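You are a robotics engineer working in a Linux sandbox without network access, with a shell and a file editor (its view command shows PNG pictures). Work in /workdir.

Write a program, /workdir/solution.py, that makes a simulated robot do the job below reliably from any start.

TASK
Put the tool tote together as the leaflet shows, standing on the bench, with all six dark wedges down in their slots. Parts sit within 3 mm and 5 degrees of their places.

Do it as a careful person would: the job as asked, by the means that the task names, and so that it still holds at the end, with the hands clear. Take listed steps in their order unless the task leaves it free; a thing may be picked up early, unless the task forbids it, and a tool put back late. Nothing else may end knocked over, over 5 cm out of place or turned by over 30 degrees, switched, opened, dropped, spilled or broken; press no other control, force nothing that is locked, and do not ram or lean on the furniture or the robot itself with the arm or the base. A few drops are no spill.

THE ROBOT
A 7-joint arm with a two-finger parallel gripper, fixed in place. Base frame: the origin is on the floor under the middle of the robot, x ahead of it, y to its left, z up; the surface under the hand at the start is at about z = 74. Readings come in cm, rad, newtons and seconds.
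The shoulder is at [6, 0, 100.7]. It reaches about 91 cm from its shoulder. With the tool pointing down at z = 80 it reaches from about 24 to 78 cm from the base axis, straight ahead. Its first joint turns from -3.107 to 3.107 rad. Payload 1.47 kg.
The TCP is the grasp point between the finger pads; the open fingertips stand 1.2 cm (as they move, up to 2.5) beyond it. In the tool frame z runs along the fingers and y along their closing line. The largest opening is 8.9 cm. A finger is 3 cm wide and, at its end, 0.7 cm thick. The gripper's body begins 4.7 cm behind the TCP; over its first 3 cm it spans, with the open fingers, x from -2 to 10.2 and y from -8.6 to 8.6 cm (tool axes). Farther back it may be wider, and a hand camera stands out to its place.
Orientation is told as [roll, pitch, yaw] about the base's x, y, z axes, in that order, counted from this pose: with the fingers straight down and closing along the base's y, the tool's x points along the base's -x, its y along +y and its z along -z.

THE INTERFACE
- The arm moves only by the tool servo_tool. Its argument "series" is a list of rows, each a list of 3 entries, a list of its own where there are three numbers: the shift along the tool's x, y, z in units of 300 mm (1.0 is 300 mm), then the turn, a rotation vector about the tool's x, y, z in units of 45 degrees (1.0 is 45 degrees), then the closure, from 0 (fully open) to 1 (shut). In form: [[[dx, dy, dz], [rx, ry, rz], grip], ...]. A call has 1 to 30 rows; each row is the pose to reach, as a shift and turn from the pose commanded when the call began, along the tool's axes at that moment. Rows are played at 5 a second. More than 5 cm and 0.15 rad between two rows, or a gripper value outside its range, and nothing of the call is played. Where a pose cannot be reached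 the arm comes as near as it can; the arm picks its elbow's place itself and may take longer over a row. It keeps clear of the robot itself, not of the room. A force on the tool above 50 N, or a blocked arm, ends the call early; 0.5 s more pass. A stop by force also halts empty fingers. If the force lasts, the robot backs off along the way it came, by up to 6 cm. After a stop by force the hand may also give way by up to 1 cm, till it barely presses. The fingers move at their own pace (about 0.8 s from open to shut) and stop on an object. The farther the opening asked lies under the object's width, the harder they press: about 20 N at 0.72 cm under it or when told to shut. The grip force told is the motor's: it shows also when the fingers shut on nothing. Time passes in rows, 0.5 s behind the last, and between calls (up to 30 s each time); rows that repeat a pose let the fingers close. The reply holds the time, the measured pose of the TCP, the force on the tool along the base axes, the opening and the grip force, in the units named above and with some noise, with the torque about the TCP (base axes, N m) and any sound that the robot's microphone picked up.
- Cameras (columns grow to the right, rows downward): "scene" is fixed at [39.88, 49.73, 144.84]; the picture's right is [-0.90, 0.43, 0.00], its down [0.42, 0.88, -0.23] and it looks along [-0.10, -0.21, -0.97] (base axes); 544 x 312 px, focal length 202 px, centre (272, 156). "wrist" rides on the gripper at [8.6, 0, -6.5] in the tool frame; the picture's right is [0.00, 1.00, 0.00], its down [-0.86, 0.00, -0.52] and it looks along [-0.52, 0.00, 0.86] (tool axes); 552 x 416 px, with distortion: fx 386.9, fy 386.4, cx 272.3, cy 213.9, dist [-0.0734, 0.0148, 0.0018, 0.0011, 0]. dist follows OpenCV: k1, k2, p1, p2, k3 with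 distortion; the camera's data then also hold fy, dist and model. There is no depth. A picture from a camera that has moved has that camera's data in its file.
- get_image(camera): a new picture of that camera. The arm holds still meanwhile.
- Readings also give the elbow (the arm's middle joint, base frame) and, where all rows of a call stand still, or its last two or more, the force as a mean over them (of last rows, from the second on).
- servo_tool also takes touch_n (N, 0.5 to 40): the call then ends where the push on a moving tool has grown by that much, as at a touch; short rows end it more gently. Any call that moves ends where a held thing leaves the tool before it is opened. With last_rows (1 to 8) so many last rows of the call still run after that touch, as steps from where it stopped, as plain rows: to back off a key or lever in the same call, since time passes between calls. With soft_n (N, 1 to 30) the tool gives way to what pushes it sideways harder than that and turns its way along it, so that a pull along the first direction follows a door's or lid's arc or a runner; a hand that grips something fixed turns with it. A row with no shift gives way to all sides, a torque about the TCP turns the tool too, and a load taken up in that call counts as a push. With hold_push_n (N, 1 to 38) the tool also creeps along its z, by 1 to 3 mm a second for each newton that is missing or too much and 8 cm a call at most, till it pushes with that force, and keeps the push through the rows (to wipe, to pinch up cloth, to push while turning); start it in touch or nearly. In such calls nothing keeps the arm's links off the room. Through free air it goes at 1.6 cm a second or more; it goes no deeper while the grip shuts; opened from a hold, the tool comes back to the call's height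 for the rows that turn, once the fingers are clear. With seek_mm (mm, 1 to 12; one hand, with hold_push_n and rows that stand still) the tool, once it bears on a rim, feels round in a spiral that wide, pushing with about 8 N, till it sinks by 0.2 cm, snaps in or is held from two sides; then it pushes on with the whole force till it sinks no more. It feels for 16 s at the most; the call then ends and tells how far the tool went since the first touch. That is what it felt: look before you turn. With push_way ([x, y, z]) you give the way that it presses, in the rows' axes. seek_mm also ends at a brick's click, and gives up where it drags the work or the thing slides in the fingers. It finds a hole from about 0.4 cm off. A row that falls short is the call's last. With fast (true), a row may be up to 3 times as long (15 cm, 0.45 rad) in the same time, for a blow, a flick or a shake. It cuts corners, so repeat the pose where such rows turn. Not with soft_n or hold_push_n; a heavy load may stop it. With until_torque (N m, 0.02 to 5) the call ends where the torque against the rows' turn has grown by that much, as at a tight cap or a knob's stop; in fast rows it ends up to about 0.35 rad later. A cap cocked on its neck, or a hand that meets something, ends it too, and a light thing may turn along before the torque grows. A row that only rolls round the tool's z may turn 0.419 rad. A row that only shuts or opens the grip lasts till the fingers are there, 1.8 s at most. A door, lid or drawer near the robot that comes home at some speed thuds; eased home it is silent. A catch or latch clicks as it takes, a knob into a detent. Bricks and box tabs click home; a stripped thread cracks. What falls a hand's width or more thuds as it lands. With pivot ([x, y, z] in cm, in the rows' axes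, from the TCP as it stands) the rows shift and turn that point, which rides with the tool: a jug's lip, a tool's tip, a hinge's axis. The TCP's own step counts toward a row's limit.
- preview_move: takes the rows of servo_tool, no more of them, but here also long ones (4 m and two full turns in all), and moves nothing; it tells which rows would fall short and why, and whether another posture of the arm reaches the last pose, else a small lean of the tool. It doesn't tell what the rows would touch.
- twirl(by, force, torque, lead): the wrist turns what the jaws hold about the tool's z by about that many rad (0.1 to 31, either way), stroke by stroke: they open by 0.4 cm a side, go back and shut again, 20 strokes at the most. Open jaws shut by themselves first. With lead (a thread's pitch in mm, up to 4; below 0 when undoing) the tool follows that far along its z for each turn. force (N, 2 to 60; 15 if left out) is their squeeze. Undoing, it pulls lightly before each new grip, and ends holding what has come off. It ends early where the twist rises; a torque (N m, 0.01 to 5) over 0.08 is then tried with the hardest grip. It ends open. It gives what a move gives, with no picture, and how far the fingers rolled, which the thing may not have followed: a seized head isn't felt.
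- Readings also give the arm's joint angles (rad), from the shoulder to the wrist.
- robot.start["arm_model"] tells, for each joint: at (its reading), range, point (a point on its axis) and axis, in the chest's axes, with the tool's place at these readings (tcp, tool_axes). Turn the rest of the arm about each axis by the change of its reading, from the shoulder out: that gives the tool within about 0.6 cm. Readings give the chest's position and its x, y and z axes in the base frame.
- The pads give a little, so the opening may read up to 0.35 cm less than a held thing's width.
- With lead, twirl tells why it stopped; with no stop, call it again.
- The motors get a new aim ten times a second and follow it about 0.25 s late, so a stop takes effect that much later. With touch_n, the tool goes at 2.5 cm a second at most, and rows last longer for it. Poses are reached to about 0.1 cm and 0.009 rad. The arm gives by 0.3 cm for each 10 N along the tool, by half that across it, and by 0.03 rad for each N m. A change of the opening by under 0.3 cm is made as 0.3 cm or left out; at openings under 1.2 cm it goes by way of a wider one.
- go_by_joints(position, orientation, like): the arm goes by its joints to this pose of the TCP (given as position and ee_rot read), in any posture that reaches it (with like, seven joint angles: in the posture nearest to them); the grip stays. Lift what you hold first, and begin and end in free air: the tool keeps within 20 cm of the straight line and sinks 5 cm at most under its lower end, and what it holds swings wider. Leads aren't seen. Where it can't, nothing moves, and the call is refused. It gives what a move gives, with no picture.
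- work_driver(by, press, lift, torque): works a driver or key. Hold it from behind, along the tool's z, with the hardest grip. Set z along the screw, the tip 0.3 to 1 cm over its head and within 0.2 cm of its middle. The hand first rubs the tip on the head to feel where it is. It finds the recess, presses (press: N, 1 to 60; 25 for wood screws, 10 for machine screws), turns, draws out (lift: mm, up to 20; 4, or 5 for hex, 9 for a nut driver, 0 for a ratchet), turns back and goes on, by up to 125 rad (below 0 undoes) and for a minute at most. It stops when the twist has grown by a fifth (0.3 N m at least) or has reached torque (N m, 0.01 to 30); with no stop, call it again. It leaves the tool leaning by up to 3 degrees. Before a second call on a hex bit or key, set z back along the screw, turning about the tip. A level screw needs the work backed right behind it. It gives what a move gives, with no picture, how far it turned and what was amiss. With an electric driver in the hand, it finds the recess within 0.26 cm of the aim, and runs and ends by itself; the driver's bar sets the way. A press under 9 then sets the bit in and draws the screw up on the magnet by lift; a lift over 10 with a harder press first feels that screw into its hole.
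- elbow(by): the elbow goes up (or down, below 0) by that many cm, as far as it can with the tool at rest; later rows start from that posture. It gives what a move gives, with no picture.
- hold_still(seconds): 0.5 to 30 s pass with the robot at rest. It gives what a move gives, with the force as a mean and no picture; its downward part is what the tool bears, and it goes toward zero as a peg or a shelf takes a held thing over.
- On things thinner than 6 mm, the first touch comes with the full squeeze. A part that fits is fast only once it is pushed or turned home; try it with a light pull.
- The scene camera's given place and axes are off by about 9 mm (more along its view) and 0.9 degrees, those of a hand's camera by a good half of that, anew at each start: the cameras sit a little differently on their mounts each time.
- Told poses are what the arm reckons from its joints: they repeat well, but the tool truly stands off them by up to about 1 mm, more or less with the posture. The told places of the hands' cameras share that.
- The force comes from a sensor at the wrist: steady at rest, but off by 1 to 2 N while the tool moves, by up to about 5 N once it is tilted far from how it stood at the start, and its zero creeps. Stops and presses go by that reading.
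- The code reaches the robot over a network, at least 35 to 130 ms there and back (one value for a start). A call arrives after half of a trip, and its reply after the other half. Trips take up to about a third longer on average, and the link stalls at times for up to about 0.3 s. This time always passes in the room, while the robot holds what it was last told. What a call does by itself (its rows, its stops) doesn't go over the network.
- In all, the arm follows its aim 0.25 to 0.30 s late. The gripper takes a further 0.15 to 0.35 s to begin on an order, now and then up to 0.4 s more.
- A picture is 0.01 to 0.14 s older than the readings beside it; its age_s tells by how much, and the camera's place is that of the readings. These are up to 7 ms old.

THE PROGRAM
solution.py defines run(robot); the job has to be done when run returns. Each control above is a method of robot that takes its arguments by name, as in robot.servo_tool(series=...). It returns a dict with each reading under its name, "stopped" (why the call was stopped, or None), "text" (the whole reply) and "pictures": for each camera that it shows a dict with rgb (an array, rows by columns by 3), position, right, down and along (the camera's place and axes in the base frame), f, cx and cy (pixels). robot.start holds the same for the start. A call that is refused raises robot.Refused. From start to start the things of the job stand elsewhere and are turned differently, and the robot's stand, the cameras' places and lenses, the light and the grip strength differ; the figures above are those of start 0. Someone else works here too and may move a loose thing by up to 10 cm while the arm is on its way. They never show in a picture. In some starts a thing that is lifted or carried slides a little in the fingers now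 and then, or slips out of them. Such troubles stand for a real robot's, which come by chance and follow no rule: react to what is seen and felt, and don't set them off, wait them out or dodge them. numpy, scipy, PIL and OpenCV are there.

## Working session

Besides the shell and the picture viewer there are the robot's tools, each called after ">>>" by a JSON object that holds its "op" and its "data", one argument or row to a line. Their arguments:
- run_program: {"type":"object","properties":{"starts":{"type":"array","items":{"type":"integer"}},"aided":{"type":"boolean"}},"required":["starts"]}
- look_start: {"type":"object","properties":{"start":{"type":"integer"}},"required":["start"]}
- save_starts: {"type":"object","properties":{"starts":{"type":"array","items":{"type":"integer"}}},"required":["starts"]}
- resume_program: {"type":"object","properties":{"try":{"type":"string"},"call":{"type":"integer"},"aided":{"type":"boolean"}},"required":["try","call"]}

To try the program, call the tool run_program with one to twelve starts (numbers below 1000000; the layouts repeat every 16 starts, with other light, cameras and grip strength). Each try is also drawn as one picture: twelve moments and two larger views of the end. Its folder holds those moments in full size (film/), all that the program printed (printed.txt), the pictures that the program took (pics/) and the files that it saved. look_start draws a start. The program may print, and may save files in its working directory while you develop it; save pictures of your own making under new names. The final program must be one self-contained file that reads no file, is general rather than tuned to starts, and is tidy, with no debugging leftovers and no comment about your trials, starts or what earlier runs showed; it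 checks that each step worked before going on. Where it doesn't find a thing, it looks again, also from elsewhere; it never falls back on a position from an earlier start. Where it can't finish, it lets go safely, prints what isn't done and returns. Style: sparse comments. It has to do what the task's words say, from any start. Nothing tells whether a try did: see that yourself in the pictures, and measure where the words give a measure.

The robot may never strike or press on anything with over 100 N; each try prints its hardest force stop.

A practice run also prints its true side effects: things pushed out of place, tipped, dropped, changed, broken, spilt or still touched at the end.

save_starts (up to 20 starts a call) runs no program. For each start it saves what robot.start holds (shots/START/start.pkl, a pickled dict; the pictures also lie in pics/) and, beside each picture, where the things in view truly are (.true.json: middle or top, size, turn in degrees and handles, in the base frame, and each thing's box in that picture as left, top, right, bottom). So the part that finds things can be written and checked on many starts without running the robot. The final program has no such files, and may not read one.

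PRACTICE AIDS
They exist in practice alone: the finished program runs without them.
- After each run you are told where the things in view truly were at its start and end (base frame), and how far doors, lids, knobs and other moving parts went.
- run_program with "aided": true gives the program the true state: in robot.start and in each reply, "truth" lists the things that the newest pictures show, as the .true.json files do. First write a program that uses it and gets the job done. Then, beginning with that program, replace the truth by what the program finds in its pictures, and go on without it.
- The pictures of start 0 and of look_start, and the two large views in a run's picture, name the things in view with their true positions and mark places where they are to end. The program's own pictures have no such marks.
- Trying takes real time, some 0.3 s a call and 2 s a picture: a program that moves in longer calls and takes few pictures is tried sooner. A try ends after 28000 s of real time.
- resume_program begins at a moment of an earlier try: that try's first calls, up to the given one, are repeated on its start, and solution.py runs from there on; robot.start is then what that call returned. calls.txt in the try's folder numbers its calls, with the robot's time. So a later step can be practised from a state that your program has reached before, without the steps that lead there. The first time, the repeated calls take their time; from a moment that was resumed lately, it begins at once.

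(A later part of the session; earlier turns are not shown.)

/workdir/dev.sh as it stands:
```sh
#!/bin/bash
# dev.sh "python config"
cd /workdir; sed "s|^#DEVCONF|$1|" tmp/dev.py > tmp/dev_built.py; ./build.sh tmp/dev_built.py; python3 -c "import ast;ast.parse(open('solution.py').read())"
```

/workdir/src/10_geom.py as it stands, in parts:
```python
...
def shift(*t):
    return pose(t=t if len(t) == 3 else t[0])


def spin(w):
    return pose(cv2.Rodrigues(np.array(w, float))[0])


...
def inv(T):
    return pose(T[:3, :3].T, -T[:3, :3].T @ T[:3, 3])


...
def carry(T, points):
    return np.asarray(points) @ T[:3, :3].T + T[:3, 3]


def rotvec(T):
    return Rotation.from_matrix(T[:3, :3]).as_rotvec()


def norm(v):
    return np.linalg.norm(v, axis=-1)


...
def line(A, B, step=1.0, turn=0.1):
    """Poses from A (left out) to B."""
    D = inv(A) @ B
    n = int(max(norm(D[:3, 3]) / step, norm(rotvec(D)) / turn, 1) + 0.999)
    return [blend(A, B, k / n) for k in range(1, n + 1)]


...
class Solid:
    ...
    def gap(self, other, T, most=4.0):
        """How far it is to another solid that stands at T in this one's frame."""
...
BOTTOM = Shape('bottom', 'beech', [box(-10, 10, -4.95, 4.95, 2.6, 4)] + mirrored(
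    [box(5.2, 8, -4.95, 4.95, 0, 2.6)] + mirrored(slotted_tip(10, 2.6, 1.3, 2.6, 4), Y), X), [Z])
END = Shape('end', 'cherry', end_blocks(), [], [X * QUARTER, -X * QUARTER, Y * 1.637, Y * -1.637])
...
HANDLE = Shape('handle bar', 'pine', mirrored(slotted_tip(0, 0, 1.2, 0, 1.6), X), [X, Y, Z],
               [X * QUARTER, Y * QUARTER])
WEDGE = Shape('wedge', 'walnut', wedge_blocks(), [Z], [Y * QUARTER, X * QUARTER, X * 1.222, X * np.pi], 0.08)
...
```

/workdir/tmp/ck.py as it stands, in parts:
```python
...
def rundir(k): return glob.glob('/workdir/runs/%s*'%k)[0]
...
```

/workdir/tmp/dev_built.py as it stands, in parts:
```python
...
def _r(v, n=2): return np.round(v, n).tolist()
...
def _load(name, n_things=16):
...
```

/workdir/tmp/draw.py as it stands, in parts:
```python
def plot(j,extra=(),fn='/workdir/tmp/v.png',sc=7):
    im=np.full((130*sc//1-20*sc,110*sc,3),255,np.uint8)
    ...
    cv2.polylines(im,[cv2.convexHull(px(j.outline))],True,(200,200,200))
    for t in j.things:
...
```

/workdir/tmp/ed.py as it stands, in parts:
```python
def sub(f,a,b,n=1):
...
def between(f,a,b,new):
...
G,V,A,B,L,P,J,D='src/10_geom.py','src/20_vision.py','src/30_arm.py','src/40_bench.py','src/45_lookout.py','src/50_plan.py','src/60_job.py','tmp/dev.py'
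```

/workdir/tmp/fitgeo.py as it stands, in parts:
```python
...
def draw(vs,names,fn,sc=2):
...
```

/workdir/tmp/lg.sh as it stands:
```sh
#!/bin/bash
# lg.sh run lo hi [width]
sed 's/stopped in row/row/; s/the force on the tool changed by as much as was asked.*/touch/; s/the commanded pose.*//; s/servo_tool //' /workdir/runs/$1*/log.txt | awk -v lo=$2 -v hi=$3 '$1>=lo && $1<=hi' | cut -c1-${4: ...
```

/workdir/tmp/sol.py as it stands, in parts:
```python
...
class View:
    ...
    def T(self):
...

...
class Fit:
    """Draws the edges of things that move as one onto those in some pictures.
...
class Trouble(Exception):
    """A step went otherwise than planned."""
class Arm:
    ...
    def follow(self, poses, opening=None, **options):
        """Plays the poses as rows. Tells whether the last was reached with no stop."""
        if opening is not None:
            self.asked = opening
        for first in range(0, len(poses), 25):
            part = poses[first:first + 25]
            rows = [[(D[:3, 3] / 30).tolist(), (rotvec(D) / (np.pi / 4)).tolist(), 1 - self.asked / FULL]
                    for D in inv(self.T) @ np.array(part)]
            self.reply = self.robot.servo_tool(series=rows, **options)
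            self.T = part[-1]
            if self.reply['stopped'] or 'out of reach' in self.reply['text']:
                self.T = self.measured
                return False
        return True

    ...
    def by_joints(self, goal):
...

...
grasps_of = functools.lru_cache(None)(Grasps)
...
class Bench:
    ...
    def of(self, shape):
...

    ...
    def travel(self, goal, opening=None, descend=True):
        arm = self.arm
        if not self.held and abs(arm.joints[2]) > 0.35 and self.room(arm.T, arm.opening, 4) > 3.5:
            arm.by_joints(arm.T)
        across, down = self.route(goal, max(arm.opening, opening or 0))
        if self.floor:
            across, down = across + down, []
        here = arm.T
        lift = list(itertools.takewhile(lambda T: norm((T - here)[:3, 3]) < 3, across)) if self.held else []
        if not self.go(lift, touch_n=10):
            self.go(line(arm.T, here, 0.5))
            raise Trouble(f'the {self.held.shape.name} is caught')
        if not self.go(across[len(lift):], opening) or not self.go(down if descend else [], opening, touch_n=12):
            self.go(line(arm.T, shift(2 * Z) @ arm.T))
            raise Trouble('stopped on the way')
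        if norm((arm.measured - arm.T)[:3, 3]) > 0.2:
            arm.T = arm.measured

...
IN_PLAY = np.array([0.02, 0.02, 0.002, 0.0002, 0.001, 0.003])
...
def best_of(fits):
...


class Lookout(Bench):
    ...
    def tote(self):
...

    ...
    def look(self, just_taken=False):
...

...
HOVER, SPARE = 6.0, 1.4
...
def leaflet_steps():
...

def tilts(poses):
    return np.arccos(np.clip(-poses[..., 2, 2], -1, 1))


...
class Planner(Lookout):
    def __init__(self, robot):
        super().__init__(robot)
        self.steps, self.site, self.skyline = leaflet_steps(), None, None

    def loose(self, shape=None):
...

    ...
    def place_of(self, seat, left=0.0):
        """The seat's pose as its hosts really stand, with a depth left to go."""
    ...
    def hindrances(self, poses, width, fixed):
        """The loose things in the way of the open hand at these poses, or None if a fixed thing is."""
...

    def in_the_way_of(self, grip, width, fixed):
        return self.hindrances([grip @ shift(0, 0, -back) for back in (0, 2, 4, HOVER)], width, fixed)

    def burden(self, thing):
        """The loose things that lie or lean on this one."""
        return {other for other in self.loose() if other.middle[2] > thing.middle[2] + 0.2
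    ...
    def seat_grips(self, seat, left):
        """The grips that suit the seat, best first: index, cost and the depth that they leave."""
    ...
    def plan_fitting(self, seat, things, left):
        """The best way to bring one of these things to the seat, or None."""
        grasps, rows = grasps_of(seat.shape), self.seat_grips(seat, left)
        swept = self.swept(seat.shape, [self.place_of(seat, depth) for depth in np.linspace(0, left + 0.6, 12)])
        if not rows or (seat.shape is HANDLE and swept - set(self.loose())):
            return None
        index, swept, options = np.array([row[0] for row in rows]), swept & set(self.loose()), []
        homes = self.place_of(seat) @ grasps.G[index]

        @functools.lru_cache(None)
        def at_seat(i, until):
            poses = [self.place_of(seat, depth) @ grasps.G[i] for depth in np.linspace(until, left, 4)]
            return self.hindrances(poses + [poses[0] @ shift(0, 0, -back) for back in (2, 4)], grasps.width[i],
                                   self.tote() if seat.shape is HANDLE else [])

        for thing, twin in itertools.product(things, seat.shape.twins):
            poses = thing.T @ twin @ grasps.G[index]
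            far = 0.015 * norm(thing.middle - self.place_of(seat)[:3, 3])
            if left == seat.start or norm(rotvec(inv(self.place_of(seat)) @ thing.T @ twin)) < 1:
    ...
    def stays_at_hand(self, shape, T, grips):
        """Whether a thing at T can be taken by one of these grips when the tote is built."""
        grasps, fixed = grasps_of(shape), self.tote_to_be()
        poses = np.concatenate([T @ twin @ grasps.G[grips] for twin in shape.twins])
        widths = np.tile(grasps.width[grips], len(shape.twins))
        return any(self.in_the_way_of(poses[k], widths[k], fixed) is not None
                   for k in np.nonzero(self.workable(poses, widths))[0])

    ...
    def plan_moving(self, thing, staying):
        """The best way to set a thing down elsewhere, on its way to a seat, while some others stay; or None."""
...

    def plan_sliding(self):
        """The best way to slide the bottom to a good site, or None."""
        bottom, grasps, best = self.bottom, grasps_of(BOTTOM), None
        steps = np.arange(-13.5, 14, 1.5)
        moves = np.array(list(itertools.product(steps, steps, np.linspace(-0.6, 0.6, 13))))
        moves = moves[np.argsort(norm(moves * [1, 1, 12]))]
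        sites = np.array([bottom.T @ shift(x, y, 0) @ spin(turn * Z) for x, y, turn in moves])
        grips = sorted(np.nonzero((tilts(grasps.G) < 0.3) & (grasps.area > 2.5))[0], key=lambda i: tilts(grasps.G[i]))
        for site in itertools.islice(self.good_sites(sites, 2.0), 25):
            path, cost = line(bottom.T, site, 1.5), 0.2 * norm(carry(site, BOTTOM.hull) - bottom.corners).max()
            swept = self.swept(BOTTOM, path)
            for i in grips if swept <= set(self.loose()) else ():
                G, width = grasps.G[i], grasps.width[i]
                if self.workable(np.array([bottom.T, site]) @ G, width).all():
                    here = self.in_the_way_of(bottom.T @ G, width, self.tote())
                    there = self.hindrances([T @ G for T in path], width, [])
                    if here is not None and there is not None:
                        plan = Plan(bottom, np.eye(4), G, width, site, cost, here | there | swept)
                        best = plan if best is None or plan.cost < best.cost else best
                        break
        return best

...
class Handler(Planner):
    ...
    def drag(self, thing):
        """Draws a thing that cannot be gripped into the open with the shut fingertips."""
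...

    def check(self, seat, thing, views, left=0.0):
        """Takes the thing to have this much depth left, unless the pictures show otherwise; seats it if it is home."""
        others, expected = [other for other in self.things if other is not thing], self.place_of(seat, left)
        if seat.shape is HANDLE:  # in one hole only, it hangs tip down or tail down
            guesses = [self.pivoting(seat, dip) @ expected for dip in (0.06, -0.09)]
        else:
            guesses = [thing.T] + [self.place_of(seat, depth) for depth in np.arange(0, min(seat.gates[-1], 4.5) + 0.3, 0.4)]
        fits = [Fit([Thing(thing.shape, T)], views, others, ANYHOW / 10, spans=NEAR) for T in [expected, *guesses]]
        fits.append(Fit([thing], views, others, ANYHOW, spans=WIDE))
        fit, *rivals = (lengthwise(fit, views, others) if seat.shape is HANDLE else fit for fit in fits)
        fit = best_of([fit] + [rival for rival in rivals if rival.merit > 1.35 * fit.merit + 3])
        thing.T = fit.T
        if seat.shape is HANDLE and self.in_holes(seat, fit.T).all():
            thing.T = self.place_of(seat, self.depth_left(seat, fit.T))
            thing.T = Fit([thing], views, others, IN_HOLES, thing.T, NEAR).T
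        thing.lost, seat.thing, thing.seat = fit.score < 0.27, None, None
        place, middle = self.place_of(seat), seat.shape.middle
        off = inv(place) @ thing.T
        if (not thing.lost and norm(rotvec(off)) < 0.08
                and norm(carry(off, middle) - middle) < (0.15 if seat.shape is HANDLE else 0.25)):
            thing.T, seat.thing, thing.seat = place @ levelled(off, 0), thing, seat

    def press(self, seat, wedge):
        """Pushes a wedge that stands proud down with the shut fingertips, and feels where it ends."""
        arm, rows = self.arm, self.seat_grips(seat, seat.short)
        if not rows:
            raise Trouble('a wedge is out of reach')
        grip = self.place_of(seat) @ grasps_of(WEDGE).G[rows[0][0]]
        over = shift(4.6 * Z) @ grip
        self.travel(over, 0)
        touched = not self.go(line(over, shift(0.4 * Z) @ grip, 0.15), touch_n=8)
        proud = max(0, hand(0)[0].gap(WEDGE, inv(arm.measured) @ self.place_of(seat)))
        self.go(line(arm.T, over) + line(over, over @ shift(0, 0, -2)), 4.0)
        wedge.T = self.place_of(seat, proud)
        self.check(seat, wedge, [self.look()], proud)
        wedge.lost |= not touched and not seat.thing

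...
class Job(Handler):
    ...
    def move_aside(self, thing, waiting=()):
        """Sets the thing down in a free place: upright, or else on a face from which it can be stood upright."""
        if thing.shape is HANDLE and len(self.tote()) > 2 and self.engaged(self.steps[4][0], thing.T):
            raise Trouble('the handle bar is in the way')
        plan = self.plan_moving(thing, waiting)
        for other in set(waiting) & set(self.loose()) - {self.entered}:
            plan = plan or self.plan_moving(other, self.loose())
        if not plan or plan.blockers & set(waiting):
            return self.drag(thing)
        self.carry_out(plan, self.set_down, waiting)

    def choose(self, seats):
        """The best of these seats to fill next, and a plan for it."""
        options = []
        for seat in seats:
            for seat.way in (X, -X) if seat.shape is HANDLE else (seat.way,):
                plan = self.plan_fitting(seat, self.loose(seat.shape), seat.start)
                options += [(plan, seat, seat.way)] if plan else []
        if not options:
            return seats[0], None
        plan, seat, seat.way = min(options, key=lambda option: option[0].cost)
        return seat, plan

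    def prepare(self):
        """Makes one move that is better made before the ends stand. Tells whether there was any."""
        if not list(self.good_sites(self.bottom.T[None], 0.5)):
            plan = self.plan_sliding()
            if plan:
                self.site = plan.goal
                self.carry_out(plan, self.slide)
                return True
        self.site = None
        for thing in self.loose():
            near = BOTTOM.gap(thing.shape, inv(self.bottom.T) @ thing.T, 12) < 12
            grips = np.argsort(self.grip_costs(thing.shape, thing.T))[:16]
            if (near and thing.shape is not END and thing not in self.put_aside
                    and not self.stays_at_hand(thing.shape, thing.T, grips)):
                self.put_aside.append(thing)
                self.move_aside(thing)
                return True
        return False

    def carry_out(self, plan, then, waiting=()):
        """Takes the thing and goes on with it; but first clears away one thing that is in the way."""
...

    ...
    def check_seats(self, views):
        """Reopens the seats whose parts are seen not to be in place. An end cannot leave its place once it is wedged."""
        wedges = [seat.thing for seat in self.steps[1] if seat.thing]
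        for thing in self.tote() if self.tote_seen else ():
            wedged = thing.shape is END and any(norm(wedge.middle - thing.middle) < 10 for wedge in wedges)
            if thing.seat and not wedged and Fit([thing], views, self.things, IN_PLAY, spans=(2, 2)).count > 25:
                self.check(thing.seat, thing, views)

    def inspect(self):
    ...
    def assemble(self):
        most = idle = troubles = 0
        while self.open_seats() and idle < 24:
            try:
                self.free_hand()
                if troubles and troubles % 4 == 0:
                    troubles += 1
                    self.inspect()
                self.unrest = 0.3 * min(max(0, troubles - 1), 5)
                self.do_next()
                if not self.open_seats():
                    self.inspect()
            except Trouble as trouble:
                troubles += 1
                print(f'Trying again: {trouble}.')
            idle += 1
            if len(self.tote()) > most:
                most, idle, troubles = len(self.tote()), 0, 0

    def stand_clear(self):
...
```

```bash
cd /workdir && cat src/45_lookout.py; cat tmp/ed.py; cat tmp/ck.py; cat tmp/b9.py
```

```text
# ---------------------------------------------------------------- finding things

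STOCK = {BOTTOM: 1, LEAFLET: 1, END: 2, SIDE: 2, STAND: 1, HANDLE: 1, DIVIDER: 2, WEDGE: 6}
# Spots to look at (ahead of the bottom and to its left), with the view's azimuth and slant.
FIRST_TOUR = [(12, -12, -0.8, 0.8), (12, -36, -1.0, 0.55), (-2, -40, -1.9, 0.1), (-10, -26, -2.4, 0.32),
              (0, 0, -1.9, 0.55), (-8, 0, 3.1, 0.1), (0, 0, 1.9, 0.55), (-12, 28, 2.4, 0.32), (0, 34, 1.6, 0.1),
              (10, 28, 1.0, 0.55), (10, 10, 0.8, 0.8)]
SECOND_TOUR = [(-22, 30, 2.4, 0.55), (-24, -5, 3.1, 0.32), (-14, -45, -1.9, 0.55), (5, -52, -1.2, 0.55)]
THIRD_TOUR = [(24, -30, -0.6, 0.55), (22, 0, 0.4, 0.32), (20, 25, 0.8, 0.55), (-5, 42, 1.6, 0.55), (0, 0, 2.4, 0.1)]

AT_REST = np.array([0.1, 0.1, 0.005, 0.0003, 0.0003, 0.02])
AS_A_WHOLE = np.array([0.3, 0.3, 0.03, 0.0007, 0.0007, 0.03])
IN_PLAY = np.array([0.02, 0.02, 0.002, 0.0002, 0.001, 0.003])
IN_HOLES = np.array([0.3, 0.001, 0.001, 0.0001, 0.0001, 0.0001])
IN_HAND = np.array([0.05, 0.02, 0.03, 0.003, 0.005, 0.003])
JUST_TAKEN = np.array([0.05, 0.02, 0.001, 0.003, 0.0001, 0.003])
SAGGED = np.array([0.001, 0.02, 1.5, 0.003, 0.0001, 0.003])
SWUNG = np.array([0.001, 0.02, 0.001, 0.003, 0.4, 0.003])
KNOCKED = np.array([1.5, 0.02, 1.5, 0.003, 0.4, 0.003])
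PAD_RADIUS = 2.1  # how far out the pads' friction acts against a turn


def levelled(T, z):
    return shift(*T[:2, 3], z) @ spin(heading(T[:3, 0]) * Z)


def between_pads(hold, before):
    """The new hold, freed of those changes that the pads do not allow."""
    off = hold @ inv(before)
    return shift(off[:3, 3] * [1, 0, 1]) @ spin(rotvec(off) * Y) @ before


def best_of(fits):
    return max(fits, key=lambda fit: fit.merit)


class Lookout(Bench):
    """Finds the things on the bench and keeps track of them."""
    tote_seen = False

    def rough_bottom(self):
        view = View(self.arm.robot.get_image(camera='scene')['pictures']['scene'], Camera())
        grid = floor_grid((15, -60), (90, 80), 0.7)
        uv, framed = view.project(at_height(grid, self.level))
        near = np.abs(norm(grid - self.arm.shoulder[:2]) - 54) < 26
        view.camera.bench = bench_colour(sample(view.colour, uv)[framed & near])
        evidence = evidence_for(BOTTOM, [view], [], grid, self.level)
        T = template_peaks(BOTTOM, BOTTOM.rests[0], evidence, grid, near, 1)[0][1]
        return self.facing(shift(0, 0, self.level) @ T)

    def facing(self, T):
        """The bottom's pose, turned so that x points away from the robot."""
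        away = T[:2, 1] @ (T[:3, 3] - self.arm.shoulder)[:2] > 0
        return T @ spin((QUARTER if away else -QUARTER) * Z)

    def tour(self, frame, stops):
        return [view for u, v, azimuth, slant in stops
                for view in self.view(carry(frame, [u, v, 0]), 42, heading(frame[:, 0]) + azimuth, slant)]

    def find_bottom(self, frame, views):
        grid = carry(frame, at_height(floor_grid((-15, -30), (15, 30), 1.0), 0))
        colours = [sample(view.colour, uv)[framed] for view in views for uv, framed in [view.project(grid)]]
        self.arm.camera.bench = bench_colour(np.concatenate(colours))
        for fit in search(BOTTOM, views, [], frame[:3, 3], 35, BOTTOM.rests):
            bottom = Thing(BOTTOM, fit.T)
            self.arm.camera.offset = np.eye(4)
            rise = calibrate(self.arm.camera, [bottom], views, WIDE)
            if Fit([bottom], views, [], spans=(2, 2)).score > 0.55:
                self.level += rise
                return bottom
        self.arm.camera.offset = np.eye(4)

    def hunt(self, shape, views, find):
        """The pose of one more thing of this shape among the fits that find(views) gives, or None.

        Doubtful finds get a closer look.
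        """
        for k in range(4):
            fits = find(views)
            top = max((fit.score for fit in fits), default=0)
            if top < (0.35 if k < 3 else 0.55 - 0.06 * self.unrest):
                return None
            fit = best_of(fit for fit in fits if fit.score > top - 0.08)
            if k == 3 or (fit.score > 0.72 and fit.count > 8 * shape.radius + 40):
                return fit.T
            middle = carry(fit.T, shape.middle)
            views += self.view(middle, 22 if shape is WEDGE else 36,
                               heading(middle - self.arm.shoulder) + (1.6, -1.6, 0)[k], 0.2)

    def take_stock(self, frame, views, any_way_up):
        spot = carry(frame, (0, -5, 0))
        for shape, number in STOCK.items():
            rests = shape.rests if any_way_up else shape.rests[:1]
            while len(self.of(shape)) < number:
                T = leaflet_pose(views, frame) if shape is LEAFLET else self.hunt(
                    shape, views, lambda views: search(shape, views, self.things, spot, 62, rests))
                if T is None:
                    break
                self.things.append(Thing(shape, T))
        return len(self.things) == sum(STOCK.values())

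    def survey(self):
        arm, bottom, views = self.arm, None, []
        self.floor = 27
        arm.move(shift(0, 0, max(0, self.level + 33 - arm.T[2, 3])) @ arm.T, 2)
        for _ in range(3):
            frame = self.rough_bottom()
            outward = unit((frame[:3, 3] - arm.shoulder) * [1, 1, 0])
            arm.by_joints(shift(*(arm.shoulder + 42 * outward)[:2], self.level + 35)
                          @ spin((heading(outward) - 0.9) * Z) @ DOWN)
            self.set_outline(carry(frame, box(-14, 14, -30, 28, 0, 0)), frame[:, 0])
            views += self.tour(frame, FIRST_TOUR)
            bottom = self.find_bottom(frame, views)
            if bottom:
                break
        else:
            raise Trouble('the bottom is not to be seen')
        self.bottom, self.things = bottom, [bottom]
        frame = self.facing(bottom.T)
        for later, stops in enumerate(([], SECOND_TOUR, THIRD_TOUR)):
            views += self.tour(frame, stops)
            if self.take_stock(frame, views, later == 2):
                break
        parts = [thing for thing in self.things if thing.shape is not LEAFLET]
        self.level += calibrate(arm.camera, parts, views, (4, 3, 2, 2))
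        self.set_outline(self.corners(), frame[:, 0])
        self.floor = 0

    def corners(self):
        return np.concatenate([thing.corners for thing in self.things])

    def find_missing(self):
        frame, self.floor = self.facing(self.bottom.T), 18
        views = self.tour(frame, THIRD_TOUR + SECOND_TOUR[::-1] + FIRST_TOUR)
        self.take_stock(frame, views, False) or self.take_stock(frame, views, True)
        self.widen_fence(self.corners())
        self.floor = 0

    def tote(self):
        return [thing for thing in self.things if thing.seat or thing is self.bottom]

    def move_tote(self, move):
        for thing in self.tote():
            thing.T = rigid(move @ thing.T)

    def refit(self, things, views, close, far):
        """Fits things near where they were, and farther off if they are not seen there."""
        fit = Fit(things, views, self.things, close, spans=NEAR)
        if fit.score < 0.65 and fit.count > 8:
            wide = Fit(things, views, self.things, far, spans=WIDE)
            if wide.score > max(fit.score + 0.12, 0.5) and wide.total > 1.1 * fit.total:
                return wide
        return fit

    def pads_frame(self, tool):
        """The middle of the pads' patch on the held thing, with y across the pads and z upward between them."""
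        pad, closing = carry(tool, PAD), tool[:3, 1]
        depths = self.held.shape.distance(carry(inv(self.held.T), pad))
        up = unit(Z - closing[2] * closing)
        return pose(np.c_[np.cross(closing, up), closing, up], pad[depths <= max(0, depths.min())].mean(0))

    def track_held(self, view, just_taken=False):
        """Follows the held thing. Its weight may draw it down between the pads, and swing it if it is held off centre.

        A board is seen edge on, which tells little of its pitch: so it is taken to move in this way only.
        """
        thing, others = self.held, [other for other in self.things if other is not self.held]
        thing.T = view.tool @ self.first_hold
        pads = self.pads_frame(view.tool)
        lever = carry(inv(pads), thing.middle)[0]
        bite = carry(inv(pads), thing.corners)[:, 2].max() - carry(inv(pads) @ view.tool, PAD)[:, 2].min()
        swings = abs(lever) > 0.4
        pivot = pads @ shift(-PAD_RADIUS ** 2 / lever * X) if swings else pads

        def fitted(spread, about, spans, move=np.eye(4)):
            return Fit([Thing(thing.shape, about @ move @ inv(about) @ thing.T)], [view], others, spread, about, spans)

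        def slid(sag, spans):
            move = spin(sag / carry(inv(pivot), thing.middle)[0] * Y) if swings else shift(-sag * Z)
            return fitted(np.maximum(SWUNG if swings else SAGGED, 0 if edge_on else IN_HAND), pivot, spans, move)

        edge_on = thing.shape in (SIDE, DIVIDER) and self.width < 2
        if edge_on:
            fit = first = fitted(JUST_TAKEN, pads, NEAR) if just_taken else slid(0, NEAR)
        else:
            fit = first = fitted(IN_HAND, pads, NEAR)
        if fit.score < 0.85 and not just_taken:
            sunk = [slid(sag, WIDE[3:]) for sag in np.arange(0, min(bite, 3.6) + abs(lever) / 2, 0.45)]
            fit = best_of([fit] + [other for other in sunk if other.score > 0.5 and other.merit > 1.2 * fit.merit
                                   and carry(other.T, thing.shape.middle)[2] < thing.middle[2] - 0.1])
        if fit.score < (0.55 if thing.shape is not WEDGE else 0 if fit is first else 0.75):
            knocked = [fitted(KNOCKED, pads, WIDE[2:], shift(-sag * Z) @ spin(turn * Y))
                       for sag in np.arange(0, min(bite, 3.6), 1.2) for turn in (0, -0.25, 0.25)]
            fit = best_of([fit] + [other for other in knocked if other.score > 0.66 and other.merit > 1.3 * fit.merit])
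        if thing.shape is HANDLE:
            fit = lengthwise(fit, [view], others)
        if fit.score > 0.35:
            self.hold = inv(view.tool) @ fit.T
            if just_taken or fit is not first or norm(carry(fit.T, thing.shape.hull) - thing.corners).max() > 0.25:
                self.first_hold = between_pads(self.hold, self.first_hold)
        thing.T = view.tool @ self.hold

    def lean_ends(self, angle):
        for end in self.tote():
            if end.shape is END:
                upright = levelled(end.T, self.bottom.T[2, 3])
                end.T = spin_about(upright[:3, 3], angle * self.bottom.T[:3, 1]) @ upright

    def track_tote(self, views):
        """Follows the tote as a whole, then each part in its play. The bar can make the ends lean."""
        bottom, fits = self.bottom, {}
        self.move_tote(levelled(bottom.T, self.level) @ inv(bottom.T))
        for lean in (0, 0.022, -0.022, 0.045, -0.045) if len(self.tote()) > 10 else (0,):
            self.lean_ends(lean)
            fits[lean] = self.refit(self.tote(), views, AS_A_WHOLE, ON_BENCH)
            if fits[0].score > 0.75 or fits[0].count < 50:
                break
        lean = max(fits, key=lambda lean: fits[lean].merit)
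        fit = fits[lean]
        self.lean_ends(lean)
        self.tote_seen = fit.count > 50 and fit.score > 0.45
        if self.tote_seen:
            self.move_tote(fit.move)
            for thing in self.tote():
                fit = Fit([thing], views, self.things, IN_PLAY, thing.T, (4, 3, 2, 2))
                if fit.count > 25 and fit.score > 0.5:
                    thing.T = fit.T
        elif fit.count > 150 and fit.score < 0.35:
            bottom.lost = True

    def review(self, views):
        """Brings all that the pictures show up to date."""
        self.track_tote(views)
        for thing in self.things:
            if thing not in [self.held, *self.tote()] and thing.shape is not LEAFLET and not thing.lost:
                at_rest = abs(thing.corners[:, 2].min() - self.level) < 0.5 and any(
                    np.abs((rest @ twin)[2, :3] - thing.T[2, :3]).max() < 0.02
                    for rest in thing.shape.rests for twin in thing.shape.twins)
                fit = self.refit([thing], views, *((AT_REST, ON_BENCH) if at_rest else (ANYHOW / 5, ANYHOW)))
                if thing.shape is HANDLE:
                    fit = lengthwise(fit, views, self.things)
                if fit.count > 15 and fit.score > 0.6:
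                    thing.T = fit.T
                elif fit.count > 25 + 3 * thing.shape.radius and fit.score < 0.3:
                    thing.lost = True

    def look(self, just_taken=False):
        view = self.arm.picture()
        if self.held:
            self.track_held(view, just_taken)
        self.review([view])
        return view

    def tote_candidates(self, spot, radius, views):
        """Fits of the tote as far as it is built, standing within radius of a spot."""
        bottom, tote = self.bottom, self.tote()
        others = [other for other in self.things if other not in tote and not other.lost]
        body = Solid(np.concatenate([carry(inv(bottom.T) @ part.T, part.shape.blocks) for part in tote]))
        body.twins = BOTTOM.twins[:1]
        grid = floor_grid(spot[:2] - radius - 20, spot[:2] + radius + 20, 0.5)
        woods = [evidence_for(shape, views, others, grid, self.level) for shape in {part.shape for part in tote} - {SIDE, HANDLE}]
        peaks = template_peaks(body, np.eye(4), lambda z: np.minimum(1, sum(wood(z) for wood in woods)), grid,
                               norm(grid - spot[:2]) < radius, 4)
        moves = [max((shift(self.level * Z) @ T @ twin @ inv(bottom.T) for twin in BOTTOM.twins), key=np.trace) for _, T in peaks]
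        return [Fit([Thing(part.shape, move @ part.T) for part in tote], views, others, spans=WIDE[:4] + WIDE)
                for move in moves]

    def candidates(self, shape, guesses, spot, radius, views):
        """Fits of the shape at some guessed poses, on the bench round a spot, and failing these, anywhere near it."""
        if shape is BOTTOM:
            return self.tote_candidates(spot, radius, views)
        others = [other for other in self.things if not other.lost]

        def fitted(poses, spans=WIDE):
            fits = (Fit([Thing(shape, T)], views, others, ANYHOW, shift(carry(T, shape.middle)), spans) for T in poses)
            return [fit for fit in fits if fit.count > 20 and carry(fit.T, shape.hull)[:, 2].min() > self.level - 0.3
                    and all(overlap(shape, fit.T, other) < 0.25 for other in others)]

        fits = search(shape, views, others, spot, radius, shape.rests) + fitted(guesses)
        if radius < 30 and all(fit.score < 0.75 for fit in fits):
            poses = tumbled_poses(shape, views, others, spot, min(radius, 18))
            flips = [spin_about(shape.middle, np.pi * axis) for axis in (X, Y, Z) if len(shape.twins) < 4]
            fits += fitted(poses + [T @ flip for T in poses[:1] for flip in flips])
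        for _ in range(3):  # in the shade colours mislead, so doubtful fits are also sought by their edges alone
            best = sorted(fits, key=lambda fit: -fit.score)[:3]
            if best and 0.35 < best[0].score < 0.65:
                fits += fitted([fit.T @ shift(self.dice.normal(0, 0.3, 3))
                                @ spin_about(shape.middle, self.dice.normal(0, 0.5 / shape.radius, 3))
                                for fit in best * 4], NEAR)
        return fits

    def find_tote_from_above(self):
        """With something in the hand, only a look from higher up is to be had."""
        self.rise(self.arm.T[2, 3] + 12)
        fit = best_of(self.tote_candidates(self.bottom.middle, 15, [self.look()]))
        if fit.score > 0.55 and fit.count > 80:
            self.move_tote(fit.T @ inv(self.bottom.T))
            self.bottom.lost = False

    def find_again(self, thing, guesses):
        """Looks for a lost thing in ever wider circles. Returns the pictures."""
        spot, views = np.r_[thing.middle[:2], self.level], []
        azimuth, frame = heading(spot - self.arm.shoulder), self.facing(self.bottom.T)
        guesses, self.floor = [T for T in [thing.T, *guesses] if norm(T[:3, 3] - spot) < 30], 18
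        try:
            for radius, turns in ((15, (1.5, -1.5, 0)), (28, (2.4, -2.4, 0.7)), (70, ())):
                for turn in turns:
                    views += self.view(spot + 2 * Z, 34 if radius < 20 else 44, azimuth + turn, 0.45)
                if not turns:
                    views += self.tour(frame, FIRST_TOUR + SECOND_TOUR)
                T = self.hunt(thing.shape, views, functools.partial(self.candidates, thing.shape, guesses, spot, radius))
                if T is not None:
                    break
            else:
                raise Trouble(f'a {thing.shape.name} is not to be seen')
        finally:
            self.floor = 0
        if thing is self.bottom:
            self.move_tote(T @ inv(thing.T))
        else:
            thing.T = T
        thing.lost = False
        self.widen_fence(thing.corners)
        return views
def sub(f,a,b,n=1):
    s=open(f).read(); assert s.count(a)>=1,(f,a); open(f,'w').write(s.replace(a,b) if n==0 else s.replace(a,b,n))
def between(f,a,b,new):
    s=open(f).read(); i=s.index(a); k=s.index(b,i) if b else len(s); open(f,'w').write(s[:i]+new+s[k:])
G,V,A,B,L,P,J,D='src/10_geom.py','src/20_vision.py','src/30_arm.py','src/40_bench.py','src/45_lookout.py','src/50_plan.py','src/60_job.py','tmp/dev.py'
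# load checkpoints and pictures of a run
import sys,glob,json,os
src=open('/workdir/solution.py').read(); exec(src)
from PIL import Image
class _Fake: n=0
_S['r']=_Fake(); _log=lambda *a:print(*a)
def rundir(k): return glob.glob('/workdir/runs/%s*'%k)[0]
def job(k,n):
    d=rundir(k); f='%s/K%04d.pkl'%(d,n)
    return _load(f if os.path.exists(f) else '%s/S%04d.pkl'%(d,n))
def picfiles(k):
    d=rundir(k); calls=[l.split() for l in open(d+'/calls.txt')]
    ns=[int(c[0]) for c in calls if 'get_image' in c]; fs=sorted(glob.glob(d+'/pics/*.png'),key=lambda f:int(os.path.basename(f).split('_')[0]))
    return dict(zip(ns[::-1],fs[::-1]))
def view(k,n,j,opening=None):
    f=picfiles(k)[n]; p=json.load(open(f[:-4]+'.json')); p['rgb']=np.asarray(Image.open(f).convert('RGB'))
    return View(p,j.arm.camera,j.arm.opening if opening is None else opening)
exec(open('/workdir/tmp/ck.py').read()); exec(open('/workdir/tmp/draw.py').read())
_l=_log; _log=lambda *a:0
j=_load(rundir('028_start240')+'/S0113.pkl')
print('site ok',bool(list(j.good_sites(j.bottom.T[None],0.5))))
for seat in j.open_seats():
    rows=j.seat_grips(seat,seat.start); p=j.plan_fitting(seat,j.loose(END),seat.start)
    print(_r(j.place_of(seat)[:3,3]),len(rows),p and (_r(p.thing.middle),_r(p.cost),[(b.shape.name,_r(b.middle,1)) for b in p.blockers]))
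ps=j.plan_sliding() if not list(j.good_sites(j.bottom.T[None],0.5)) else None
print(ps and (_r(ps.goal[:3,3]),[(b.shape.name,_r(b.middle,1)) for b in ps.blockers]))
plot(j,[(carry(j.place_of(s,d),END.hull),(0,160,0)) for s in j.open_seats() for d in (0,6)])
```

```bash
cd /workdir && cp -r src tmp/src_028 && grep -n "def line" -A8 src/10_geom.py && grep -n "def _load" -A25 tmp/dev.py && cat > tmp/e1.py <<'EOF'
exec(open('tmp/ed.py').read())
# rows never too far apart
sub(A,'''            self.asked = opening
        for first''','''            self.asked = opening
        poses = [T for A, B in zip([self.T, *poses], poses) for T in line(A, B, 4.5, 0.13)]
        for first''')
sub(B,'''            arm.by_joints(arm.T)
''','''            with contextlib.suppress(arm.robot.Refused):
                arm.by_joints(arm.T)
''')
sub(J,'''            except Trouble as trouble:
                troubles += 1''','''            except (Trouble, self.arm.robot.Refused) as trouble:
                troubles += 1''')
# bumps
sub(P,'''        self.steps, self.site, self.skyline = leaflet_steps(), None, None
''','''        self.steps, self.site, self.skyline, self.bumps = leaflet_steps(), None, None, []
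''')
sub(P,'''    def in_the_way_of(self, grip, width, fixed):
        return self.hindrances([grip @ shift(0, 0, -back) for back in (0, 2, 4, HOVER)], width, fixed)
''','''    def in_the_way_of(self, grip, width, fixed):
        """The same for the way to a grip. One at which the fingers have met something twice is not tried again."""
        if sum(norm((T - grip)[:3, 3]) < 2 and norm(rotvec(inv(T) @ grip)) < 0.35 for T in self.bumps) < 2:
            return self.hindrances([grip @ shift(0, 0, -back) for back in (0, 2, 4, HOVER)], width, fixed)
''')
sub(J,'''                thing.lost = True
                raise Trouble('the fingers met something')''','''                self.bumps.append(grip)
                thing.lost = True
                raise Trouble('the fingers met something')''')
sub(P,'''        return any(self.in_the_way_of(poses[k], widths[k], fixed) is not None
''','''        return any(self.in_the_way_of(poses[k], widths[k] + 1, fixed) is not None
''')
# later parts
sub(P,'''        homes = self.place_of(seat) @ grasps.G[index]

''','''        homes = self.place_of(seat) @ grasps.G[index]
        fixed = [part for part in self.tote() if seat.shape is HANDLE or (part.seat and part.seat.step > seat.step)]

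''')
sub(P,'''grasps.width[i],
                                   self.tote() if seat.shape is HANDLE else [])''','''grasps.width[i], fixed)''')
# check
between(J,'    def check(self, seat, thing, views, left=0.0):','        others, expected','''    def check(self, seat, thing, views, left=0.0, felt_home=False):
        """Takes the thing to have this much depth left, unless the pictures show otherwise; seats it if it is home."""
''')
sub(J,'''        fit = best_of([fit] + [rival for rival in rivals if rival.merit > 1.35 * fit.merit + 3])
''','''        fit = best_of([fit] + [rival for rival in rivals if rival.merit > 1.35 * fit.merit + 3
                               and (seat.shape is HANDLE or rival.score > fit.score + 0.1)])
''')
between(J,'        off = inv(place) @ thing.T\n        if (not thing.lost','            thing.T, seat.thing, thing.seat = place','''        off = inv(place) @ thing.T
        miss = carry(off, middle) - middle
        if seat.shape is WEDGE:  # a picture tells its height poorly, and it cannot sink too far
            miss[2] -= np.clip(miss[2], -0.5, 0.3 * felt_home)
        if not thing.lost and norm(rotvec(off)) < 0.08 and norm(miss) < (0.15 if seat.shape is HANDLE else 0.25):
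''')
between(J,'        arm, rows = self.arm, self.seat_grips(seat, seat.short)','        self.travel(over, 0)','''        arm = self.arm
        grips = (self.place_of(seat) @ grasps_of(WEDGE).G[i] for i, _, _ in self.seat_grips(seat, seat.short))
        grip = next((T for T in grips if self.hindrances([shift(k * Z) @ T for k in (1, 3, 4.6)], 0, self.tote())
                     in (set(), {wedge})), None)
        if grip is None:
            raise Trouble('a wedge is out of reach')
        over = shift(4.6 * Z) @ grip
''')
sub(J,'''        self.check(seat, wedge, [self.look()], proud)
''','''        self.check(seat, wedge, [self.look()], proud, touched and proud < 0.2)
''')
sub(J,'''            if thing.seat and not wedged and Fit([thing], views, self.things, IN_PLAY, spans=(2, 2)).count > 25:
                self.check(thing.seat, thing, views)
''','''            fit = Fit([thing], views, self.things, IN_PLAY, spans=(2, 2))
            if thing.seat and not wedged and fit.count > 25 and (fit.score < 0.5 or thing.shape is HANDLE):
                self.check(thing.seat, thing, views)
''')
# hemmed in
sub(P,'''    def plan_sliding(self):
        """The best way to slide the bottom to a good site, or None."""''','''    def plan_sliding(self, hemmed=()):
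        """The best way to slide the bottom to a good site, well away from the things that it hems in; or None."""''')
sub(P,'''        sites = np.array([bottom.T @ shift(x, y, 0) @ spin(turn * Z) for x, y, turn in moves])
''','''        sites = (bottom.T @ shift(x, y, 0) @ spin(turn * Z) for x, y, turn in moves)
        sites = np.array([T for T in sites if all(BOTTOM.gap(t.shape, inv(T) @ t.T, 5) > 4 for t in hemmed)])
''')
sub(P,'''            for i in grips if swept <= set(self.loose()) else ():''','''            for i in grips if swept <= set(self.loose()) - set(hemmed) else ():''')
sub(P,'''                    here = self.in_the_way_of(bottom.T @ G, width, self.tote())
                    there = self.hindrances([T @ G for T in path], width, [])
''','''                    here = self.in_the_way_of(bottom.T @ G, width, [bottom, *hemmed])
                    there = self.hindrances([T @ G for T in path], width, hemmed)
''')
between(J,'        plan = self.plan_moving(thing, waiting)\n','    def choose(','''        plan = self.plan_moving(thing, waiting)
        if not plan and len(self.tote()) == 1 and distance_between(thing, self.bottom) < 3:
            sliding = self.plan_sliding([thing])
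            if sliding and not sliding.blockers & set(waiting):
                self.site = sliding.goal
                return self.carry_out(sliding, self.slide, [thing, *waiting])
        for other in set(waiting) & set(self.loose()) - {self.entered, *self.put_aside}:
            if not plan and distance_between(thing, other) < 8:
                self.put_aside.append(other)
                plan = self.plan_moving(other, self.loose())
        if not plan or plan.blockers & set(waiting):
            return self.drag(thing)
        self.carry_out(plan, self.set_down, waiting)

''')
sub(J,'''            near = BOTTOM.gap(thing.shape, inv(self.bottom.T) @ thing.T, 12) < 12
''','')
sub(J,'''            if (near and thing.shape is not END and thing not in self.put_aside
''','''            if (distance_between(thing, self.bottom) < 12 and thing.shape is not END and thing not in self.put_aside
''')
sub(J,'''                most, idle, troubles = len(self.tote()), 0, 0
''','''                most, idle, troubles, self.put_aside = len(self.tote()), 0, 0, self.put_aside if most == 0 else []
''')
sub(P,'''def tilts(poses):''','''def distance_between(a, b):
    return a.shape.gap(b.shape, inv(a.T) @ b.T, 15)


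def tilts(poses):''')
EOF
python3 tmp/e1.py
```

```text
78:def line(A, B, step=1.0, turn=0.1):
79-    """Poses from A (left out) to B."""
80-    D = inv(A) @ B
81-    n = int(max(norm(D[:3, 3]) / step, norm(rotvec(D)) / turn, 1) + 0.999)
82-    return [blend(A, B, k / n) for k in range(1, n + 1)]
83-
84-
85-def box(x0, x1, y0, y1, z0, z1, z1_far=None):
86-    z2 = z1 if z1_far is None else z1_far
41:def _load(name, n_things=16):
42-    objs = {}
43-    class U(_U):
44-        def persistent_load(s, i):
45-            if i.startswith('obj'): return objs.setdefault(int(i[3:]), object.__new__(Thing))
46-            return _U.persistent_load(s, i)
47-    d, states = U(open(name, 'rb')).load()
48-    for k, st in enumerate(states):
49-        o = objs.setdefault(k, object.__new__(Thing)); o.__dict__.update(st)
50-        if 'gates' in st: o.__class__ = Seat
51-    j = object.__new__(Job); a = object.__new__(Arm); a.__dict__.update(d['arm']); c = Camera(); c.__dict__.update(a.camera); a.camera = c
52-    j.__dict__.update(d); j.arm = a
53-    if not hasattr(j, 'square'):
54-        j.set_outline(np.c_[j.outline[:, :2], j.outline[:, 0] * 0 + 74], j.facing(j.bottom.T)[:, 0])
55-    j.skyline = j.relief(j.things, 7)
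56-    if not hasattr(j, 'taken_hold'): j.taken_hold = j.hold
57-    for s, new in zip(sum(j.steps, []), sum(leaflet_steps(), [])):
58-        for k in 'short', 'rise', 'stance', 'misses': setattr(s, k, getattr(new, k))
59-    return j
60-def _overlay(j, v):
61-    im = cv2.resize(v.image[..., ::-1].astype(np.uint8), None, fx=2, fy=2, interpolation=cv2.INTER_CUBIC)
62-    for t in j.things:
63-        for p in (v.project(carry(t.T, t.shape.edges[v.visible(t, j.things)]))[0] * 2 + .5).round().astype(int):
64-            im[p[1]:p[1] + 2, p[0]:p[0] + 2] = (0, 0, 255) if t.lost else (255, 0, 255) if t is j.held else (255, 255, 0) if t in j.tote() else (0, 255, 0)
65-    return im
66-def _wrap(cls, name, before=None, after=None):
```

```bash
cd /workdir && cat > tmp/e1.py <<'EOF'
exec(open('tmp/ed.py').read())
sub(J,'''len(self.tote()), 0, 0, self.put_aside if most == 0 else []''','''len(self.tote()), 0, 0, []''')
sub(J,'''        most = idle = troubles = 0
''','''        most, idle, troubles = 1, 0, 0
''')
sub(D,'''    if not hasattr(j, 'taken_hold')''','''    if not hasattr(j, 'bumps'): j.bumps = []
    if not hasattr(j, 'taken_hold')''')
EOF
python3 tmp/e1.py && ./dev.sh "MAX_TROUBLE=10" && cat > tmp/b10.py <<'EOF'
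exec(open('/workdir/tmp/ck.py').read()); exec(open('/workdir/tmp/draw.py').read())
import time
_log=lambda *a:0
j=_load(rundir('028_start240')+'/S0113.pkl')
bar=j.of(HANDLE)[0]
t=time.time(); print(j.plan_moving(bar,j.loose(END)[:1]), time.time()-t, distance_between(bar,j.bottom))
ps=j.plan_sliding([bar]); print(time.time()-t)
print(ps and (_r(ps.goal[:3,3]),_r(j.bottom.T[:3,3]),[(b.shape.name,_r(b.middle,1)) for b in ps.blockers]))
plot(j,[(carry(ps.goal,BOTTOM.hull),(0,160,0))] if ps else [])
EOF
export OMP_NUM_THREADS=1; python3 tmp/b10.py; bash tmp/lg.sh 028_start238 0 2000 150 | grep -n -i "trouble\|trying\|NEXT" | head -40
```

```text
None 12.291616916656494 0.44874622836782696
15.22408413887024
([47.75, 38.09, 73.86], [45.28, 36.39, 73.86], [])
2:  28 == next end done 0 clock 62.0 cpu 29
12:  49 == next end done 0 clock 135.2 cpu 43
22:  69 == next end done 0 clock 178.2 cpu 50
32:  89 == next end done 0 clock 219.5 cpu 52
42: 113 == next end done 0 clock 271.6 cpu 56
62: 158 == next end done 1 clock 344.9 cpu 59
92: 225 == next wedge done 2 clock 451.8 cpu 71
108: 259 == next wedge done 3 clock 507.4 cpu 77
124: 289 == next wedge done 4 clock 555.8 cpu 80
141: 323 == next wedge done 4 clock 616.2 cpu 83
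146: 327 == next wedge done 5 clock 625.4 cpu 83
162: 361 == next side done 6 clock 699.3 cpu 87
189: 423 == next side done 7 clock 802.4 cpu 94
216: 487 == next divider done 8 clock 909.6 cpu 99
240: 539 == next divider done 9 clock 998.4 cpu 105
279: 637 == next handle bar done 10 clock 1151.8 cpu 113
303: 675 == next handle bar done 10 clock 1228.8 cpu 122
325: 704 == next handle bar done 10 clock 1283.5 cpu 129
348: 745 == next handle bar done 10 clock 1353.5 cpu 141
356: 758 == next wedge done 11 clock 1394.1 cpu 151
372: 793 == next wedge done 12 clock 1457.9 cpu 156
376: 799 TROUBLE the fingers met something
377: 799 == next wedge done 12 clock 1477.9 cpu 157
389: 815 TROUBLE the fingers met something
390: 815 == next wedge done 12 clock 1541.8 cpu 170
402: 830 TROUBLE the fingers met something
403: 830 == next wedge done 12 clock 1600.3 cpu 184
417: 845 == next wedge done 12 clock 1656.2 cpu 196
421: 851 TROUBLE the fingers met something
438: 874 == next wedge done 12 clock 1745.6 cpu 224
442: 879 TROUBLE the fingers met something
443: 879 == next wedge done 12 clock 1771.0 cpu 225
455: 893 TROUBLE the fingers met something
456: 893 == next wedge done 12 clock 1822.2 cpu 239
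470: 908 == next wedge done 12 clock 1878.6 cpu 251
474: 914 TROUBLE the fingers met something
491: 937 == next wedge done 12 clock 1969.2 cpu 280
495: 942 TROUBLE the fingers met something
496: 942 == next wedge done 12 clock 1995.3 cpu 282
508: 956 TROUBLE the fingers met something
```

```bash
cd /workdir && bash tmp/lg.sh 028_start235 0 3000 170 | grep -n "TROUBLE\|== next" | head -60; ls runs/028_start238/S*.pkl | tail -22 | xargs -n1 basename | tr '\n' ' '
```

```text
2:  36 == next end done 0 clock 99.7 cpu 47
12:  60 == next end done 0 clock 179.8 cpu 62
22:  83 == next end done 0 clock 233.8 cpu 69
48: 140 == next end done 1 clock 325.3 cpu 78
78: 206 == next wedge done 2 clock 423.5 cpu 85
95: 238 == next wedge done 3 clock 472.7 cpu 87
112: 272 == next wedge done 4 clock 529.4 cpu 91
128: 304 == next wedge done 5 clock 584.5 cpu 93
144: 337 == next side done 6 clock 647.7 cpu 96
169: 397 == next side done 7 clock 751.0 cpu 102
194: 457 == next divider done 8 clock 852.1 cpu 106
218: 510 == next divider done 8 clock 941.0 cpu 112
227: 520 == next divider done 8 clock 954.9 cpu 113
249: 563 == next divider done 8 clock 1013.1 cpu 118
258: 573 == next divider done 8 clock 1026.9 cpu 120
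267: 584 == next divider done 9 clock 1042.5 cpu 121
277: 602 == next divider done 9 clock 1078.5 cpu 124
298: 647 == next divider done 9 clock 1148.6 cpu 128
307: 657 == next divider done 9 clock 1162.6 cpu 130
347: 744 TROUBLE the divider does not enter
354: 757 == next divider done 9 clock 1307.7 cpu 141
392: 845 TROUBLE the divider does not enter
399: 862 == next divider done 9 clock 1467.0 cpu 152
435: 930 TROUBLE the divider does not enter
442: 946 == next divider done 9 clock 1595.1 cpu 163
491:1056 TROUBLE the divider sticks
504:1084 == next divider done 9 clock 1808.9 cpu 179
537:1158 TROUBLE the divider sticks
545:1171 == next divider done 9 clock 1950.1 cpu 187
572:1222 TROUBLE the divider sticks
579:1234 == next divider done 9 clock 2045.9 cpu 195
600:1279 == next handle bar done 10 clock 2114.9 cpu 199
632:1331 == next handle bar done 10 clock 2215.0 cpu 214
654:1361 == next handle bar done 10 clock 2269.1 cpu 219
679:1403 == next handle bar done 10 clock 2348.7 cpu 236
683:1405 TROUBLE things have moved
684:1405 == next handle bar done 10 clock 2355.2 cpu 237
707:1441 == next handle bar done 10 clock 2412.0 cpu 251
715:1452 == next wedge done 11 clock 2444.4 cpu 260
731:1486 == next wedge done 12 clock 2504.6 cpu 263
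747:1524 == next wedge done 12 clock 2572.2 cpu 270
S0361.pkl S0423.pkl S0487.pkl S0539.pkl S0637.pkl S0675.pkl S0704.pkl S0745.pkl S0758.pkl S0793.pkl S0799.pkl S0815.pkl S0830.pkl S0845.pkl S0874.pkl S0879.pkl S0893.pkl S0908.pkl S0937.pkl S0942.pkl S0956.pkl S0992.pkl 
```

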